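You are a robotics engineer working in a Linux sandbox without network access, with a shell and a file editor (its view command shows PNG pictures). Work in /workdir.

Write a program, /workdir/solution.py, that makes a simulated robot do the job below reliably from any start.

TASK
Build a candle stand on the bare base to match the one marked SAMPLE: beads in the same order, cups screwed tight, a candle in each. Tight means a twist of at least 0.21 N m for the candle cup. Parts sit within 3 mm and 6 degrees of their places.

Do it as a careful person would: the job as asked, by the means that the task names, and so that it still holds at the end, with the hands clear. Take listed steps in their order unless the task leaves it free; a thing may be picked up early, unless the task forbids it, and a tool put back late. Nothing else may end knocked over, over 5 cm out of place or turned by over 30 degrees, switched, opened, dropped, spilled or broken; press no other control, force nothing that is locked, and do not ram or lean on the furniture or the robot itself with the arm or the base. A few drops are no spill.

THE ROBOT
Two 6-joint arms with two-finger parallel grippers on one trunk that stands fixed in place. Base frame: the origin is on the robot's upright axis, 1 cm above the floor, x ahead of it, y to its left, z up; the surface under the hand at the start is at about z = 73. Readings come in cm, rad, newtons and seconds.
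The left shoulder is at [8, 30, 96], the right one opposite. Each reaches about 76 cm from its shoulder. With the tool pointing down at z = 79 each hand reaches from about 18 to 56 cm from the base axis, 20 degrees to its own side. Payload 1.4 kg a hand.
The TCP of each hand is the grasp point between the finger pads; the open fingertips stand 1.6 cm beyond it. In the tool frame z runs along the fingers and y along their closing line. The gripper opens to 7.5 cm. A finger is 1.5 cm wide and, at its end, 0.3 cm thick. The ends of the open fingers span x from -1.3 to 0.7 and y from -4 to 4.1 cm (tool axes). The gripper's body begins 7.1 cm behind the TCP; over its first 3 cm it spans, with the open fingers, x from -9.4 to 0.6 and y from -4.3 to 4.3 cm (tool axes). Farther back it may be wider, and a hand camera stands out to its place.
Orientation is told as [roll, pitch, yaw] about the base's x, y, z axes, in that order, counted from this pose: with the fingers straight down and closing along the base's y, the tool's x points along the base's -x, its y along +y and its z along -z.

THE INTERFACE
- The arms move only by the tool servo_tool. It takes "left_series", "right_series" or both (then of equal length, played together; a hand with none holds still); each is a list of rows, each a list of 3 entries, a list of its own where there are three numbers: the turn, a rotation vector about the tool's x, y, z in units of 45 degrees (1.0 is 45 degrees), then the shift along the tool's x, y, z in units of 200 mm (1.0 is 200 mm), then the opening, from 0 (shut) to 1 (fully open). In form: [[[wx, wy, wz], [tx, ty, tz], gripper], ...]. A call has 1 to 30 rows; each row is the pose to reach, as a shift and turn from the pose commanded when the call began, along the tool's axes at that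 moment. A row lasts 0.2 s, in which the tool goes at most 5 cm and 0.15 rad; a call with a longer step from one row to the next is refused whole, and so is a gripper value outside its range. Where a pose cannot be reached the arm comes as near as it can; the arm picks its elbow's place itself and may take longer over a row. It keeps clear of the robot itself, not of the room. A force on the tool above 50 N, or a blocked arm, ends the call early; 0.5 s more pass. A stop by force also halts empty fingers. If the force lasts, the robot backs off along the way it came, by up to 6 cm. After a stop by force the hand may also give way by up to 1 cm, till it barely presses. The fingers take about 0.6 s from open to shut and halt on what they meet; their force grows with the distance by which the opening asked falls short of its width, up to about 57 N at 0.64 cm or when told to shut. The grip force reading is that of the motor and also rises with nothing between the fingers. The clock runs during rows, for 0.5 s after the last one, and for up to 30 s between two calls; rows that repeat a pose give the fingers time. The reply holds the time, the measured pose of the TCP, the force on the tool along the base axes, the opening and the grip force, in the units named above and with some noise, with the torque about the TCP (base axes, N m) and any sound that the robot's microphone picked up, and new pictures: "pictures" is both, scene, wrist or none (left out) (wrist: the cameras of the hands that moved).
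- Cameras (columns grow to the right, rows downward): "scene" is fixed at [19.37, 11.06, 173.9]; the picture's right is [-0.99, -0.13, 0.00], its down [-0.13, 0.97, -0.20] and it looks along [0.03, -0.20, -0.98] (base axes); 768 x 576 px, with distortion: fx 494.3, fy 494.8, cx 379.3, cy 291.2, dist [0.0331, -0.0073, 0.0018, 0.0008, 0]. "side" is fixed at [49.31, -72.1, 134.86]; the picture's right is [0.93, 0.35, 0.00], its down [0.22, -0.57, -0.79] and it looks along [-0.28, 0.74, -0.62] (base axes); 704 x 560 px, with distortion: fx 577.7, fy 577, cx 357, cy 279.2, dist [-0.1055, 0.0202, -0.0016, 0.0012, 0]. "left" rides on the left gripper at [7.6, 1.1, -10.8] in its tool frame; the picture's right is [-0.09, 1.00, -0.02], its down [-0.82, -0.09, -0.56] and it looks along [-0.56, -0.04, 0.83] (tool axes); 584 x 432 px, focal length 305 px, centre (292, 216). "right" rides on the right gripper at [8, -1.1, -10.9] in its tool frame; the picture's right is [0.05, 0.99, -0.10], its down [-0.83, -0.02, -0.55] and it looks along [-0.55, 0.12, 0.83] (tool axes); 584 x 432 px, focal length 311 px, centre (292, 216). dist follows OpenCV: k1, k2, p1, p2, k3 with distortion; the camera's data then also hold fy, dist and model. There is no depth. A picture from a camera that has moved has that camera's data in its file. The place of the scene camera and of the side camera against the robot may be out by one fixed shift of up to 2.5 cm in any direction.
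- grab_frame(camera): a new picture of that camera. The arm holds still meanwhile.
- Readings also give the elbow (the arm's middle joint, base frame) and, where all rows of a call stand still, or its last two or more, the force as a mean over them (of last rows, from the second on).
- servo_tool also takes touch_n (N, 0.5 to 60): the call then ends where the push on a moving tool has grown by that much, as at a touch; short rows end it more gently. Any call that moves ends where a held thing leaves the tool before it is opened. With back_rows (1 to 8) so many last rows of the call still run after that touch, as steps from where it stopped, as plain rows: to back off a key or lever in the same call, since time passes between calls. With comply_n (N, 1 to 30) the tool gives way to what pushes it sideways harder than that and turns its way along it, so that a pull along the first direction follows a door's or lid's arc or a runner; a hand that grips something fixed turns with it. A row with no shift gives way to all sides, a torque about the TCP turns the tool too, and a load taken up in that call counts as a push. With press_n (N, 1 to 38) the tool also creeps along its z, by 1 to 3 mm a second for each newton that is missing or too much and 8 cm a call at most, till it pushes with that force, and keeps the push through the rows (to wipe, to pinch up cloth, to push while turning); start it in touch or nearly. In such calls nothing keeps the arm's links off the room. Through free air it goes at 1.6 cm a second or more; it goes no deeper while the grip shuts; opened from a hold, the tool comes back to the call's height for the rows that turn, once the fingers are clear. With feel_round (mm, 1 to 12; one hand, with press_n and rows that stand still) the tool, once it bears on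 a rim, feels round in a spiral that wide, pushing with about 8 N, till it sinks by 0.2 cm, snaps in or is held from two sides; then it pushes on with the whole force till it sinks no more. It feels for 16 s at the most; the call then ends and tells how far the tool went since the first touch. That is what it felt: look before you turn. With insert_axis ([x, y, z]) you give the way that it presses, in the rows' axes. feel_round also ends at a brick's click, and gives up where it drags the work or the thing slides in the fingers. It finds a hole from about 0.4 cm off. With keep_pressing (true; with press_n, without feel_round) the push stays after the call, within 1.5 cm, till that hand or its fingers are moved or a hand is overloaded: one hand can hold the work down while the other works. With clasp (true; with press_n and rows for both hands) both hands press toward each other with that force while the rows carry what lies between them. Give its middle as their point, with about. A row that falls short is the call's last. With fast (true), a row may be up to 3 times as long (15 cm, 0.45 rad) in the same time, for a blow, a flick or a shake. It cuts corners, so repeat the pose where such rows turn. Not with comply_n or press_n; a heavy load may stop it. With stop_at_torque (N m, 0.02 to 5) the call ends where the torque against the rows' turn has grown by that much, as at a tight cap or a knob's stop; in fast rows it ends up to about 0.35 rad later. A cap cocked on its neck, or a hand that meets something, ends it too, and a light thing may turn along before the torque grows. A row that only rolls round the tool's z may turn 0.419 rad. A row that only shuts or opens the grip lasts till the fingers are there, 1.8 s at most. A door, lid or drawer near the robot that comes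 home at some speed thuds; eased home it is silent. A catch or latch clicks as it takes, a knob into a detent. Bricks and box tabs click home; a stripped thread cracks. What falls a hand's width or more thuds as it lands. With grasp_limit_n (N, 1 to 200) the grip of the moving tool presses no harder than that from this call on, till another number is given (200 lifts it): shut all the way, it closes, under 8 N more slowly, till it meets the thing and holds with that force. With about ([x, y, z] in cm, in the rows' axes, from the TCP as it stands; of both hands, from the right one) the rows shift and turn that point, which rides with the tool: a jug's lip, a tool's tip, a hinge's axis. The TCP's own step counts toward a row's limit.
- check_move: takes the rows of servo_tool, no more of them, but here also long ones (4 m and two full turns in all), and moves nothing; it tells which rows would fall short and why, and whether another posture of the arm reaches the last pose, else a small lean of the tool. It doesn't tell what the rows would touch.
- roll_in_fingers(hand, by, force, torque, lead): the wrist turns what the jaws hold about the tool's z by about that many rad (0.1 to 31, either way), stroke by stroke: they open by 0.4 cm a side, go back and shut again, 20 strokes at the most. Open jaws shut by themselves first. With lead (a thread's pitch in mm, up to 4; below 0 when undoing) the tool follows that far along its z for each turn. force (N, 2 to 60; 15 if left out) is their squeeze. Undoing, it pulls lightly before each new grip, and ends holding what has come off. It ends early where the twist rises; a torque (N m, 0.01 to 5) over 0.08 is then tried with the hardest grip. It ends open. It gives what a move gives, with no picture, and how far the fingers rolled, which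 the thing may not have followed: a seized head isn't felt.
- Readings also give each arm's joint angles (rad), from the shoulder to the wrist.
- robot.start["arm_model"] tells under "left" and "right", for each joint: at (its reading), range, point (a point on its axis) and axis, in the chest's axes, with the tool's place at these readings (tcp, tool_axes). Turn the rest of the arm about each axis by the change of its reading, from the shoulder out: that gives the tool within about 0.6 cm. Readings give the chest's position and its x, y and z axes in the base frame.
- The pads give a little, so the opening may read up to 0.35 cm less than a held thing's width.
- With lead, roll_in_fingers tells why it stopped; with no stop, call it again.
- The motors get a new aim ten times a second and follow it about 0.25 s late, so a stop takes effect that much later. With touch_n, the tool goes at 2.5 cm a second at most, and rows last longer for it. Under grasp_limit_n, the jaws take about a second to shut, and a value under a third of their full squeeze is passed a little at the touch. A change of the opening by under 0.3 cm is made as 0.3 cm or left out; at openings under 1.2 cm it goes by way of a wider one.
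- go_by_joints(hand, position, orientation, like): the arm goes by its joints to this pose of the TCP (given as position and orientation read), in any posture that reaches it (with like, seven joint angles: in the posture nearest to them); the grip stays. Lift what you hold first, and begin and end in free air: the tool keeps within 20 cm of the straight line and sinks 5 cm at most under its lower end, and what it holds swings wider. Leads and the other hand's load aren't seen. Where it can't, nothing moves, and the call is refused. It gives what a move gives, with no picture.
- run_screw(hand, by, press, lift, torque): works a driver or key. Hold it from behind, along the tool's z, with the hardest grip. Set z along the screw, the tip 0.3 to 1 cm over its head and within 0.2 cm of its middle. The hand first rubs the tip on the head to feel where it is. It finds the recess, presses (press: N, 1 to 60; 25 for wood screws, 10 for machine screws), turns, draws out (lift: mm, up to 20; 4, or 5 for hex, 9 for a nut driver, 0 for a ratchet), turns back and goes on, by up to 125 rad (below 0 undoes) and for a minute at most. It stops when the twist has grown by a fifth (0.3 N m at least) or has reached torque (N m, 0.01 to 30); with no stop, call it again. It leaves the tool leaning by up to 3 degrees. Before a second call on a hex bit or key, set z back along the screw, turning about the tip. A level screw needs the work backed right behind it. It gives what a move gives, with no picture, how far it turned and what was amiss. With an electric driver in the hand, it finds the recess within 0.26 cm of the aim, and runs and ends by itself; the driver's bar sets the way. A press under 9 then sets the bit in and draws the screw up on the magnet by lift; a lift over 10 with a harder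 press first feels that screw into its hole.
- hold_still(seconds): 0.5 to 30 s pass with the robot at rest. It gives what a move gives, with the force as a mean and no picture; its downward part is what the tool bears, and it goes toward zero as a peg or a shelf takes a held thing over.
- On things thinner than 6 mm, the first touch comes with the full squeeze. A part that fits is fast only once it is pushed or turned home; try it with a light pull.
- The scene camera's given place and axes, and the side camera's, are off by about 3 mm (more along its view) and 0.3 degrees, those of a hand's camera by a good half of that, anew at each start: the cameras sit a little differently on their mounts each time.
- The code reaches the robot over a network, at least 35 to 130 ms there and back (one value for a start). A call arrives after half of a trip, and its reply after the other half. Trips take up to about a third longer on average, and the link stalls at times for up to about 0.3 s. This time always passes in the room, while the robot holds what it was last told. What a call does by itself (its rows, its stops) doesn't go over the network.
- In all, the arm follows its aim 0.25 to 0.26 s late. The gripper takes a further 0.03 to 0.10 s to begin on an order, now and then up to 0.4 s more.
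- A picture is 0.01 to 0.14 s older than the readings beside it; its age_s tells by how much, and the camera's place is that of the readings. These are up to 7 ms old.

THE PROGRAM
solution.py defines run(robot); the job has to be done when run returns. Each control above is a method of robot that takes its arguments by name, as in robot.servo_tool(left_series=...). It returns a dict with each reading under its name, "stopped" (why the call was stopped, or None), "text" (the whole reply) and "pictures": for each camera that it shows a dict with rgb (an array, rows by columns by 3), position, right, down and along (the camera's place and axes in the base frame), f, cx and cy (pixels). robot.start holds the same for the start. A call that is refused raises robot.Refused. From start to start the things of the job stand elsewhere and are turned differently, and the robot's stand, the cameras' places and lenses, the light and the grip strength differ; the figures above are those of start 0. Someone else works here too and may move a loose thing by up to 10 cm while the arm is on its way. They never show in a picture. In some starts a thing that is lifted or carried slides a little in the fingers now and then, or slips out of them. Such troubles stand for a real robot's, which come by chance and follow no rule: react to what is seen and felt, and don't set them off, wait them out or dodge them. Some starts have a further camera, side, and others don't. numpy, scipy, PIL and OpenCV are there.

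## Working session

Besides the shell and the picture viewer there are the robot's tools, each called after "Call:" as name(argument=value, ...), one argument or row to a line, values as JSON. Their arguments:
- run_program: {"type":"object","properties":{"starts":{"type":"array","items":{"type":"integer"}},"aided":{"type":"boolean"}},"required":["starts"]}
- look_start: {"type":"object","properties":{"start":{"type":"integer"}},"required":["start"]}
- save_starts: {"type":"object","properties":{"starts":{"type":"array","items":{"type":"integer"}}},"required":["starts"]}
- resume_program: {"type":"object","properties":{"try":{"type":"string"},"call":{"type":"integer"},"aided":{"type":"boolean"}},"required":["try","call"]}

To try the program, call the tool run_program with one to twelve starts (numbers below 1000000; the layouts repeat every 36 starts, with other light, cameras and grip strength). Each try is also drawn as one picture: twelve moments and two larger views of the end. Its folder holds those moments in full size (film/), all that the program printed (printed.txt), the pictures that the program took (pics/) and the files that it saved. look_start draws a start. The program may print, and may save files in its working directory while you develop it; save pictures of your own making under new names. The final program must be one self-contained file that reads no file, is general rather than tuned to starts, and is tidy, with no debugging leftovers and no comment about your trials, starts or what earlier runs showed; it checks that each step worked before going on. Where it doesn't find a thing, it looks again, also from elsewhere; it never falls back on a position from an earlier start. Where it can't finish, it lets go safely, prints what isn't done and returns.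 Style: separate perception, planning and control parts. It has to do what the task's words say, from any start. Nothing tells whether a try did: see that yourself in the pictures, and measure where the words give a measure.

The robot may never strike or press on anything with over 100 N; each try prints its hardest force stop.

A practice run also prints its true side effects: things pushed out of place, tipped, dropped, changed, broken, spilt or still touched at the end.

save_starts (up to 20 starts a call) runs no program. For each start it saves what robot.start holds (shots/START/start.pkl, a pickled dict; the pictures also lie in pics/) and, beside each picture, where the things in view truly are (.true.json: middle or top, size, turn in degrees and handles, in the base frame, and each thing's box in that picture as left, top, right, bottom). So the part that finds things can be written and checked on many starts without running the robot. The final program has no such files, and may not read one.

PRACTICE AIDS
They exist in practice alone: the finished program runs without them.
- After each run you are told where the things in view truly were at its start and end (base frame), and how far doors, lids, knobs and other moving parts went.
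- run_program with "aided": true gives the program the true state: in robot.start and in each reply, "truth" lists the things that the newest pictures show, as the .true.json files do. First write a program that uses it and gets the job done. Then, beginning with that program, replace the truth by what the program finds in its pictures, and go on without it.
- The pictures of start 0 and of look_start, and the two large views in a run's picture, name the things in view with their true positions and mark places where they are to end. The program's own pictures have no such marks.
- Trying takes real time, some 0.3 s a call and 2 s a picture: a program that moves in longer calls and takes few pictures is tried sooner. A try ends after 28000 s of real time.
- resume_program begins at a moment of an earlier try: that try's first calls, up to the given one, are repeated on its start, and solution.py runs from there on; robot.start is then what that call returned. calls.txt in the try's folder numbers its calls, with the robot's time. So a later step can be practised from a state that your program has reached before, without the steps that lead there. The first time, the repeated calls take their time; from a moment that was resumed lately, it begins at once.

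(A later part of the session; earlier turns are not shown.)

```bash
cd /workdir && ls runs/026_start23 && cat runs/026_start23/out.txt | cut -c1-220 | head -400
```

```text
built.py
calls.txt
ck109.pkl
ck110.pkl
ck136.pkl
ck137.pkl
ck160.pkl
ck161.pkl
ck182.pkl
ck183.pkl
ck217.pkl
ck218.pkl
ck241.pkl
ck265.pkl
ck266.pkl
ck293.pkl
ck294.pkl
ck320.pkl
ck392.pkl
ck458.pkl
ck524.pkl
ck590.pkl
ck66.pkl
ck84.pkl
film
film.png
out.txt
pics
printed.txt
rec.pkl
solution.py
views.pkl
plate True [0.48]
stand 0.35
plate False [0.68]
stand 0.57
SURVEY #66 14 ca0.73 ca0.69 ca0.69 pe0.59 pe0.58 me0.57 pe0.57 cr0.55 cr0.54 cr0.50 cu0.50 cu0.48 me0.43 cu0.41 cpcc/mpcmcc/cpcc tb 74.96 sc 0.973
step #66
BASE left Spot(xy=array([50.99,  1.02]), yaw=np.float64(1.607946102113931)) Spot(xy=array([38.,  5.]), yaw=np.float64(0.5607485509173333)) lean 20
   align [0.42 0.05 0.52] 1.81
   look #68 base 0.44 n 4 play [-0.13 -0.02 -0.08] tb 73.85 sc 0.984 met[65 -9] 0.29
    settle [ 0.01 -0.26  0.55] [ 0.23 -0.1  -0.64  0.53  0.29  0.32]
    settle [0.06 0.04 0.02] [ 0.15 -0.15 -0.57  0.44  0.15  0.29]
   align [0.11 0.17 0.01] 2.22
   look #71 base 0.50 n 4 play [-0.14 -0.16 -0.03] tb 73.78 sc 0.984 met[65 -9] 0.17
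    settle [-0.    0.07 -0.01] [ 0.11 -0.07 -0.71  0.63  0.14  0.29]
  width 0.49
    lift [-0.43  0.32 -0.03] [ 0.08  1.15  0.89 -0.51  0.12  0.2 ]
    lift [-1.1   0.61  0.2 ] [0.19 2.36 1.84 0.67 0.09 0.06]
    lift [-0.4   0.44  1.08] [0.04 3.37 1.53 1.81 0.05 0.03]
    lift [-0.04  0.14  1.65] [-0.07  3.91  1.15  2.21 -0.01 -0.02]
    there [0.47 0.05 3.69] [-0.25  2.39  1.04  2.18  0.59  0.14]
    down [ 0.08  0.11 -0.18]
   align [-0.2  -0.23 -0.01] 4.91
   look #84 base 0.59 n 7 play [ 0.03  0.04 -0.02] tb 73.80 sc 0.985 met[65 -9] 0.28
step #84
step #84
ADD 0 crystal left [33.74 26.34] t 155
   align [ 0.16 -0.03  0.12] 3.55
   look #86 base 0.82 n 5 play [-0.01 -0.01  0.  ] tb 73.80 sc 0.985
    settle [-0.13  0.06 -0.02] [ 0.05 -0.29 -0.3   0.3   0.11  0.05]
   align [-0.23  0.05 -0.18] 1.44
   look #88 base None n 2 play [0.07 0.01 0.05] tb 73.73 sc 0.985
  width 2.54
   look #91 base None n 0 play [0.11 0.01 0.05] tb 73.73 sc 0.985
  held [ 0.03 -0.07  1.8 ] 0.44
   align [ 0.06 -0.15  0.12] 1.69
   look #93 base 0.56 n 2 play [0.   0.   0.02] tb 73.75 sc 0.985
    settle [ 0.01 -0.07  0.02] [ 0.07 -0.26 -0.39  0.3   0.08  0.15]
    settle [-0.06 -0.04  0.1 ] [ 0.14 -0.37 -0.33  0.28  0.16  0.29]
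    settle [-0.03 -0.09 -0.01] [ 0.18 -0.36 -0.35  0.24  0.13  0.25]
    settle [-0.02  0.    0.06] [ 0.22 -0.41 -0.34  0.27  0.17  0.24]
   look #98 base 0.56 n 2 play [-0.   -0.    0.01] tb 73.76 sc 0.984 met[65 -9] 0.29
   poised [-0.02 -0.09 -0.49]
    settle [-0.03  0.07  0.03] [ 0.21 -0.52 -0.18  0.24  0.21  0.26]
    settle [-0.05  0.06 -0.05] [ 0.22 -0.42 -0.26  0.38  0.23  0.33]
    settle [-0.   -0.09  0.04] [ 0.2  -0.49 -0.2   0.27  0.09  0.28]
    settle [ 0.04  0.05 -0.01] [ 0.19 -0.52 -0.16  0.24  0.17  0.24]
    settle [ 0.09 -0.    0.05] [ 0.17 -0.35 -0.48  0.51  0.23  0.23]
   look #104 base 0.58 n 3 play [-0.01  0.06 -0.01] tb 73.76 sc 0.984 met[65 -9] 0.29
   poised [ 0.02  0.01 -0.49]
   look #106 base 0.55 n 3 play [-0.01  0.06 -0.02] tb 73.76 sc 0.984 met[65 -9] 0.29
  peck crystal [ 0.14 -0.03  0.93] [ 0.14 -0.02  0.94]
  lowered [-0.05  0.05  0.07]
step #109
   look #110 base 0.56 n 3 play [-0.08  0.02 -0.07] tb 73.74 sc 0.984
  on crystal 0.48
step #110
ADD 0 pearl left [33.9  37.91] t 196
   align [-0.02  0.13 -0.06] 3.25
   look #112 base 0.67 n 4 play [ 0.02 -0.08  0.  ] tb 73.70 sc 0.985
    settle [-0.14 -0.02 -0.01] [ 0.25 -0.53 -0.12  0.26  0.38  0.38]
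   align [-0.12 -0.04 -0.06] 1.63
   look #114 base None n 2 play [ 0.12 -0.05  0.06] tb 73.67 sc 0.985
  width 2.59
   look #117 base None n 0 play [ 0.11 -0.08  0.04] tb 73.67 sc 0.985
  held [-0.21 -0.06  1.59] 0.59
   align [-0.01 -0.32  0.17] 1.17
   look #119 base 0.51 n 2 play [0.   0.03 0.01] tb 73.69 sc 0.985
    settle [ 0.09 -0.04 -0.06] [ 0.16 -0.33 -0.36  0.33  0.28  0.36]
    settle [-0.1  -0.04  0.01] [ 0.19 -0.35 -0.34  0.35  0.17  0.23]
    settle [ 0.05  0.1  -0.03] [ 0.15 -0.4  -0.21  0.26  0.28  0.36]
    settle [-0.17 -0.03 -0.1 ] [ 0.21 -0.35 -0.17  0.27  0.15  0.32]
    settle [ 0.06 -0.03  0.1 ] [ 0.2  -0.53 -0.    0.07  0.2   0.37]
   look #125 base 0.56 n 2 play [-0.07 -0.05  0.01] tb 73.72 sc 0.984
   poised [-0.11 -0.1  -0.55]
    settle [0.04 0.1  0.01] [ 0.08 -0.57  0.05  0.1   0.1   0.07]
    settle [ 0.07 -0.11 -0.01] [ 0.14 -0.45 -0.15  0.15  0.2   0.06]
    settle [-0.11 -0.01  0.03] [ 0.2  -0.51 -0.09  0.18  0.22  0.2 ]
    settle [ 0.09  0.02 -0.08] [ 0.13 -0.51  0.01  0.01  0.16  0.09]
    settle [-0.07  0.02  0.06] [ 0.18 -0.51 -0.05  0.15  0.26  0.3 ]
   look #131 base 0.55 n 2 play [-0.05 -0.03  0.01] tb 73.75 sc 0.984
   poised [ 0.06 -0.03 -0.49]
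   look #133 base 0.59 n 2 play [-0.05 -0.03  0.01] tb 73.77 sc 0.984
  peck pearl [0.1  0.01 0.97] [0.12 0.01 0.97]
  lowered [-0.04  0.05  0.03]
step #136
   look #137 base 0.48 n 3 play [-0.03  0.01 -0.04] tb 73.76 sc 0.984
  on pearl 0.53
step #137
ADD 2 crystal left [38.55 21.38] t 239
   align [0. 0. 0.] 3.46
   look #139 base 0.65 n 5 play [ 0.   -0.01  0.03] tb 73.80 sc 0.984
    settle [-0.07 -0.    0.05] [ 0.19 -0.55 -0.08  0.33  0.18  0.09]
   align [-0.05 -0.08 -0.  ] 2.60
   look #141 base 0.70 n 3 play [0.07 0.02 0.05] tb 73.83 sc 0.984
  width 2.59
   look #144 base None n 0 play [0.1  0.03 0.07] tb 73.83 sc 0.984
  held [-0.15 -0.05  1.64] 0.54
   align [ 0.28 -0.16  0.24] 2.95
   look #146 base 0.62 n 4 play [-0.12  0.1  -0.  ] tb 73.54 sc 0.987
    settle [ 0.04 -0.14  0.03] [ 0.24 -0.52 -0.2   0.3   0.12  0.26]
    settle [ 0.02 -0.03  0.  ] [ 0.23 -0.44 -0.36  0.4   0.06  0.15]
  SLID [-0.   -0.    0.34] 0.65
   look #149 base 0.59 n 4 play [-0.17 -0.06 -0.01] tb 73.45 sc 0.988
   poised [-0.01 -0.17 -0.23]
    settle [ 0.08  0.07 -0.02] [ 0.22 -0.38 -0.44  0.41  0.25  0.14]
    settle [-0.   -0.06  0.14] [ 0.25 -0.38 -0.6   0.57  0.25  0.18]
    settle [-0.11  0.04 -0.32] [ 0.24 -0.31 -0.34  0.36  0.19  0.17]
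    settle [ 0.07 -0.04  0.12] [ 0.22 -0.39 -0.36  0.33  0.11  0.1 ]
    settle [0.03 0.01 0.01] [ 0.16 -0.35 -0.43  0.38 -0.01  0.04]
   look #155 base 0.58 n 4 play [-0.15 -0.07 -0.  ] tb 73.36 sc 0.989
   poised [ 0.02  0.02 -0.59]
  SLID [-0.    0.    0.18] 0.62
   look #157 base 0.55 n 3 play [-0.12 -0.07 -0.04] tb 73.42 sc 0.988
  peck crystal [0.12 0.06 0.91] [0.09 0.08 1.17]
  lowered [-0.09  0.08 -0.01]
step #160
   look #161 base 0.55 n 4 play [-0.1  -0.08 -0.05] tb 73.37 sc 0.989
  on crystal 0.49
step #161
ADD 2 pearl left [32.58 43.34] t 273
   align [-0.08  0.18  0.01] 2.35
   look #163 base None n 3 play [-0.03 -0.17 -0.05] tb 73.37 sc 0.989
    settle [-0.15  0.04  0.14] [ 0.11 -0.59 -0.3   0.55  0.17  0.27]
   align [-0.15 -0.06 -0.12] 0.64
   look #165 base None n 1 play [ 0.09 -0.1   0.02] tb 73.38 sc 0.989
    settle [ 0.02 -0.03  0.17] [ 0.1  -0.78 -0.34  0.77  0.07  0.25]
   look #167 base None n 1 play [ 0.06 -0.03  0.02] tb 73.38 sc 0.989
  width 2.59
   look #170 base None n 0 play [ 0.12 -0.02  0.03] tb 73.38 sc 0.989
  held [-0.04 -0.07  1.88] 0.56
   align [ 0.14 -0.08  0.12] 3.21
   look #172 base 0.53 n 4 play [-0.06  0.06  0.  ] tb 73.35 sc 0.990
    settle [-0.01 -0.11 -0.35] [ 0.23 -0.68  0.02  0.23  0.18  0.32]
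    settle [ 0.06 -0.02 -0.05] [ 0.18 -0.52 -0.21  0.33  0.05  0.27]
   look #175 base 0.53 n 4 play [-0.1  -0.04  0.01] tb 73.34 sc 0.990
   poised [-0.07 -0.13 -0.41]
    settle [-0.01  0.03 -0.1 ] [ 0.15 -0.41 -0.24  0.34  0.01  0.18]
   look #177 base 0.48 n 4 play [-0.08 -0.05 -0.01] tb 73.36 sc 0.989
   poised [ 0.05  0.02 -0.33]
   look #179 base 0.51 n 3 play [-0.06 -0.06 -0.01] tb 73.37 sc 0.989
  peck pearl [0.12 0.05 0.78] [0.09 0.06 0.8 ]
  lowered [-0.11  0.06  0.1 ]
step #182
   look #183 base 0.45 n 4 play [-0.08 -0.05 -0.05] tb 73.41 sc 0.988
  on pearl 0.51
step #183
ADD 1 metal left [41.43 30.54] t 304
   align [-0.16  0.01 -0.12] 2.82
   look #185 base 0.89 n 4 play [ 0.04 -0.04  0.01] tb 73.42 sc 0.988
    settle [-0.01 -0.    0.13] [ 0.28 -0.54 -0.26  0.51  0.29  0.34]
   align [-0.16  0.01 -0.12] 0.51
   look #187 base None n 1 play [ 0.15 -0.02  0.09] tb 73.43 sc 0.988
    settle [ 0.14 -0.01  0.19] [ 0.28 -0.82 -0.19  0.41  0.23  0.22]
    settle [-0.01  0.    0.19] [ 0.25 -0.87 -0.35  0.72  0.17  0.18]
   look #190 base None n 1 play [ 0.13 -0.02  0.07] tb 73.44 sc 0.988
  width 2.59
   look #193 base None n 0 play [ 0.15 -0.04  0.07] tb 73.44 sc 0.988
  held [ 0.02 -0.04  1.88] 0.44
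   align [-0.19  0.03 -0.12] 3.01
   look #195 base 0.48 n 4 play [ 0.15 -0.03  0.02] tb 73.38 sc 0.989
    settle [ 0.02 -0.   -0.47] [ 0.27 -0.29 -0.54  0.67  0.21  0.17]
    settle [ 0.04  0.04 -0.4 ] [ 0.2  -0.01 -0.54  0.55  0.15  0.14]
    settle [-0.02  0.01 -0.13] [ 0.19 -0.02 -0.36  0.37  0.11  0.12]
    settle [ 0.04 -0.03  0.01] [ 0.19 -0.05 -0.34  0.31  0.15  0.24]
   look #200 base 0.50 n 4 play [ 0.08 -0.07  0.  ] tb 73.37 sc 0.988
   poised [ 0.11 -0.12 -0.43]
    settle [-0.03 -0.08  0.2 ] [ 0.31 -0.26 -0.34  0.34  0.2   0.14]
    settle [0.04 0.01 0.06] [ 0.28 -0.31 -0.32  0.32  0.24  0.33]
   look #203 base 0.49 n 4 play [ 0.07 -0.06  0.01] tb 73.33 sc 0.989
   poised [-0.    0.05 -0.54]
   look #205 base 0.49 n 4 play [ 0.07 -0.03  0.03] tb 73.31 sc 0.989
  peck metal [-0.11  0.05 -0.06] [-0.05  0.07 -0.1 ]
    settle [0.05 0.06 0.05] [ 0.17 -0.36 -0.31  0.33  0.18  0.33]
    settle [ 0.08 -0.01  0.  ] [ 0.13 -0.26 -0.48  0.41  0.14  0.3 ]
    settle [-0.12  0.03 -0.35] [ 0.13 -0.22 -0.13  0.12  0.03  0.17]
    settle [ 0.02 -0.08  0.04] [ 0.2  -0.21 -0.21  0.13  0.13  0.18]
    settle [0.   0.04 0.14] [ 0.17 -0.26 -0.28  0.26  0.12  0.22]
   look #212 base 0.48 n 4 play [ 0.07 -0.04  0.  ] tb 73.28 sc 0.990
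   poised [ 0.    0.03 -0.57]
   look #214 base 0.45 n 4 play [ 0.05 -0.05 -0.01] tb 73.26 sc 0.990
  peck metal [0.19 0.06 0.87] [0.22 0.03 0.88]
  lowered [-0.15  0.14  0.16]
step #217
   look #218 base 0.45 n 4 play [ 0.06 -0.09 -0.05] tb 73.22 sc 0.991
  on metal 0.52
step #218
FETCH pearl False False right [ 49.15 -14.39] [26.   15.8  73.22] lean 0
   align [-0.3  -0.13 -0.22] 1.37
   look #221 base None n 2 play [0.05 0.03 0.03] tb 73.70 sc 0.988
    settle [0.1  0.1  0.42] [ 0.07 -0.51  0.27 -0.11  0.08  0.09]
   align [-0.04 -0.13 -0.05] 0.63
   look #223 base None n 1 play [-0.01  0.11  0.03] tb 73.78 sc 0.987
    settle [0.07 0.07 0.28] [ 0.12 -0.72  0.21  0.    0.12  0.14]
    settle [0.07 0.1  0.23] [ 0.17 -0.85  0.18  0.04  0.15  0.18]
    settle [ 0.08 -0.02  0.29] [ 0.15 -0.92 -0.04  0.29  0.15  0.16]
   look #227 base None n 1 play [-0.03  0.09  0.  ] tb 73.79 sc 0.987
    settle [-0.08  0.06  0.22] [ 0.2  -0.93 -0.35  0.78  0.1   0.14]
    settle [-0.04 -0.04  0.21] [ 0.2  -0.89 -0.65  1.2   0.13  0.14]
   look #230 base None n 1 play [0.   0.08 0.03] tb 73.80 sc 0.987
  width 2.59
   look #233 base None n 0 play [0.02 0.09 0.02] tb 73.80 sc 0.987
  held [-0.07 -0.01  2.  ] 0.51
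   align [-0.06 -0.08  0.  ] 0.22
   look #236 base None n 0 play [-0.03  0.01  0.11] tb 73.81 sc 0.986
    settle [ 0.01 -0.04 -0.18] [ 0.15 -1.03 -0.06  0.6   0.05  0.24]
   look #241 base None n 2 play [-0.02  0.02  0.  ] tb 73.88 sc 0.985
step #241
ADD 1 pearl left [26.08 15.86] t 396
   align [ 0.39 -0.55  0.47] 2.05
   look #245 base 0.49 n 4 play [-0.09  0.2  -0.07] tb 74.00 sc 0.984
    settle [0.02 0.04 0.07] [ 0.1  -0.45 -0.15  0.2   0.09  0.02]
   align [-0.    0.13 -0.06] 1.23
   look #247 base None n 1 play [ 0.    0.04 -0.  ] tb 74.12 sc 0.982
  width 2.59
   look #250 base None n 0 play [ 0.02  0.03 -0.01] tb 74.12 sc 0.982
  held [ 0.12 -0.06  1.73] 0.55
   align [-0.19 -0.1  -0.07] 3.27
   look #252 base 0.43 n 4 play [ 0.12  0.06 -0.  ] tb 74.20 sc 0.980
    settle [ 0.04 -0.01 -0.04] [ 0.08 -0.29 -0.36  0.32  0.11  0.09]
   look #254 base 0.45 n 4 play [-0.05 -0.04 -0.02] tb 74.41 sc 0.976
   poised [ 0.04 -0.19 -0.25]
    settle [-0.11 -0.1  -0.18] [ 0.17 -0.2  -0.21  0.14 -0.01  0.1 ]
    settle [-0.01  0.08 -0.06] [ 0.17 -0.09 -0.31  0.28  0.09  0.14]
    settle [ 0.05 -0.    0.1 ] [ 0.14 -0.08 -0.45  0.39  0.05  0.11]
    settle [ 0.03  0.02 -0.15] [ 0.12 -0.08 -0.27  0.17  0.08  0.09]
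    settle [ 0.02 -0.02  0.19] [ 0.16 -0.02 -0.6   0.5   0.21  0.26]
  SLID [-0.   -0.   -0.18] 0.55
   look #260 base 0.44 n 4 play [-0.05 -0.04 -0.01] tb 74.46 sc 0.976
   poised [-0.03  0.01 -0.86]
   look #262 base 0.45 n 4 play [-0.04 -0.03  0.03] tb 74.43 sc 0.976
  peck pearl [0.08 0.03 0.92] [0.11 0.03 0.9 ]
  lowered [-0.12 -0.06  0.13]
step #265
   look #266 base 0.39 n 4 play [ 0.01 -0.   -0.04] tb 74.37 sc 0.976
  on pearl 0.50
step #266
ADD 1 crystal left [57.43 26.58] t 437
   align [ 1.33 -0.19  0.38] 1.48
   look #268 base 0.45 n 3 play [-0.43  0.02 -0.36] tb 73.86 sc 0.986
    settle [ 0.09 -0.06  0.11] [ 0.14 -0.06 -0.71  0.54  0.01  0.02]
   align [ 0.09  0.09 -0.06] 0.49
   look #270 base None n 1 play [-0.23 -0.16 -0.17] tb 73.54 sc 0.991
    settle [ 0.12 -0.14  0.33] [ 0.27 -0.54 -0.14  0.16  0.15  0.37]
    settle [-0.11  0.11 -0.06] [ 0.25 -0.7   0.3  -0.01  0.23  0.41]
    settle [-0.04  0.02 -0.08] [ 0.23 -1.03  1.13 -0.48  0.2   0.27]
   look #274 base None n 1 play [-0.24 -0.17 -0.18] tb 73.53 sc 0.991
  width 2.62
   look #277 base None n 0 play [-0.25 -0.21 -0.17] tb 73.53 sc 0.991
  held [-0.14  0.02  1.38] 0.33
  SWUNG [-0.59 -0.24  0.77] [0.   0.93 0.  ] 0.5900137415945029
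   align [-0.38 -0.2  -0.13] 3.14
   look #279 base 0.41 n 4 play [0.08 0.03 0.  ] tb 73.54 sc 0.991
    settle [ 0.22 -0.14 -0.  ] [ 0.16 -0.43  0.11  0.07  0.16  0.41]
    settle [ 0.12 -0.05  0.18] [ 0.15 -0.34 -0.26  0.33  0.17  0.34]
    settle [ 0.01  0.04 -0.13] [ 0.16 -0.29 -0.18  0.23  0.24  0.3 ]
    settle [ 0.06 -0.07  0.1 ] [ 0.18 -0.24 -0.4   0.37  0.26  0.32]
    settle [ 0.02 -0.04  0.06] [ 0.15 -0.16 -0.59  0.52  0.17  0.37]
   look #285 base 0.44 n 4 play [-0.04 -0.06  0.01] tb 73.54 sc 0.992
   poised [ 0.04 -0.18 -0.51]
    settle [-0.05 -0.03 -0.1 ] [ 0.15 -0.24 -0.31  0.25 -0.    0.14]
    settle [0.04 0.   0.08] [ 0.17 -0.21 -0.44  0.35  0.11  0.25]
   look #288 base 0.42 n 4 play [-0.03 -0.07  0.01] tb 73.54 sc 0.992
   poised [-0.05  0.03 -0.51]
   look #290 base 0.46 n 4 play [-0.03 -0.07  0.01] tb 73.54 sc 0.992
  peck crystal [0.08 0.06 0.87] [0.09 0.05 0.85]
  lowered [-0.07  0.04  0.08]
step #293
   look #294 base 0.39 n 4 play [-0.01 -0.07 -0.01] tb 73.29 sc 0.993
  on crystal 0.47
step #294
FETCH metal False False right [65.58 -9.72] [35.6  15.8  73.29] lean 35
   align [0.09 0.05 0.28] 1.97
   look #297 base None n 2 play [-0.02 -0.03 -0.04] tb 73.43 sc 0.992
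    settle [0.09 0.07 0.8 ] [ 0.18 -0.91 -1.6   2.09  0.09  0.15]
    settle [0.11 0.08 0.75] [ 0.24 -1.21 -1.76  2.4   0.27  0.29]
    settle [0.1  0.05 0.68] [ 0.27 -1.54 -1.79  2.61  0.37  0.33]
   align [ 0.07 -0.19  0.01] 1.78
   look #301 base None n 2 play [-0.05  0.12 -0.  ] tb 73.38 sc 0.992
    settle [0.15 0.23 0.7 ] [ 0.36 -2.4  -0.94  2.02  0.3   0.21]
    settle [0.25 0.18 0.72] [ 0.39 -2.48 -1.46  2.34  0.3   0.36]
    settle [0.23 0.18 0.61] [ 0.45 -2.7  -1.55  2.32  0.4   0.54]
   look #305 base None n 2 play [-0.03  0.12  0.04] tb 73.26 sc 0.993
    settle [0.28 0.11 0.82] [ 0.45 -2.99 -2.07  2.67  0.39  0.58]
    settle [0.19 0.09 0.72] [ 0.45 -3.68 -1.29  2.15  0.35  0.56]
    settle [0.33 0.12 0.76] [ 0.45 -3.83 -1.69  2.32  0.33  0.5 ]
   look #309 base None n 2 play [-0.02  0.08  0.03] tb 73.23 sc 0.993
  width 2.51
   look #312 base None n 0 play [-0.01  0.09  0.06] tb 73.23 sc 0.993
  held [ 2.12 -0.01  0.91] 0.50
  SWUNG [0.15 0.03 0.34] [ 0.  15.6  0. ] 0.5048983220586785
   align [-0.  0.  0.] -0.00
   look #314 base 0.06 n 1 play [ 0.04  0.03 -0.05] tb 73.18 sc 0.994
    settle [1.49 0.68 1.02] [-0.02 -3.36 -1.26 -2.42  1.11 -0.04]
    settle [0.65 0.39 0.82] [-0.05 -3.4  -1.41 -3.26  1.71 -0.09]
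   align [ 0.1  -0.17  0.12] 0.88
   look #320 base 0.14 n 2 play [ 0. -0.  0.] tb 73.32 sc 0.993
step #320
ADD 1 metal left [38.93 18.04] t 530
   align [-0.63  1.5  -0.55] 0.52
   look #324 base 0.09 n 3 play [ 0.01 -0.07  0.02] tb 73.35 sc 0.992 met[39 18] 0.07
   align [ 0.23 -0.53  0.28] 0.82
   look #326 base 0.07 n 5 play [-0.04  0.1  -0.06] tb 73.36 sc 0.993 cup[43 17] 0.10 cup[30 11] 0.09 met[39 18] 0.08
SETBACK the metal is not where it was
plate True [0.48]
stand 0.36
plate False [0.53 0.35]
stand 0.37
stand 0.02
SURVEY #392 6 ca0.72 ca0.69 ca0.64 cu0.53 cu0.47 cu0.41 cpcc/mpcmcc/cpcc tb 75.32 sc 0.969
step #392
SETBACK no metal was found
plate True [0.54]
stand 0.30
plate False [0.41 0.53]
stand 0.11
stand 0.44
SURVEY #458 6 ca0.72 ca0.64 ca0.61 cu0.49 cu0.49 cu0.42 cpcc/mpcmcc/cpcc tb 75.38 sc 0.963
step #458
SETBACK no metal was found
plate True [0.51]
stand 0.35
plate False [0.34 0.51 0.33]
stand 0.06
stand 0.43
stand 0.03
SURVEY #524 6 ca0.71 ca0.68 ca0.68 cu0.51 cu0.49 cu0.42 cpcc/mpcmcc/cpcc tb 75.32 sc 0.962
step #524
SETBACK no metal was found
plate True [0.48]
stand 0.32
plate False [0.35 0.53 0.35]
stand 0.06
stand 0.37
stand 0.03
SURVEY #590 6 ca0.73 ca0.69 ca0.66 cu0.53 cu0.47 cu0.41 cpcc/mpcmcc/cpcc tb 75.29 sc 0.967
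step #590
SETBACK no metal was found
LEFT [(1, 'metal'), (0, 'cup'), (0, 'tighten'), (2, 'cup'), (2, 'tighten'), (1, 'cup'), (1, 'tighten'), (0, 'candle'), (2, 'candle'), (1, 'candle')]
END calls 594 t 1027 real 1124
```

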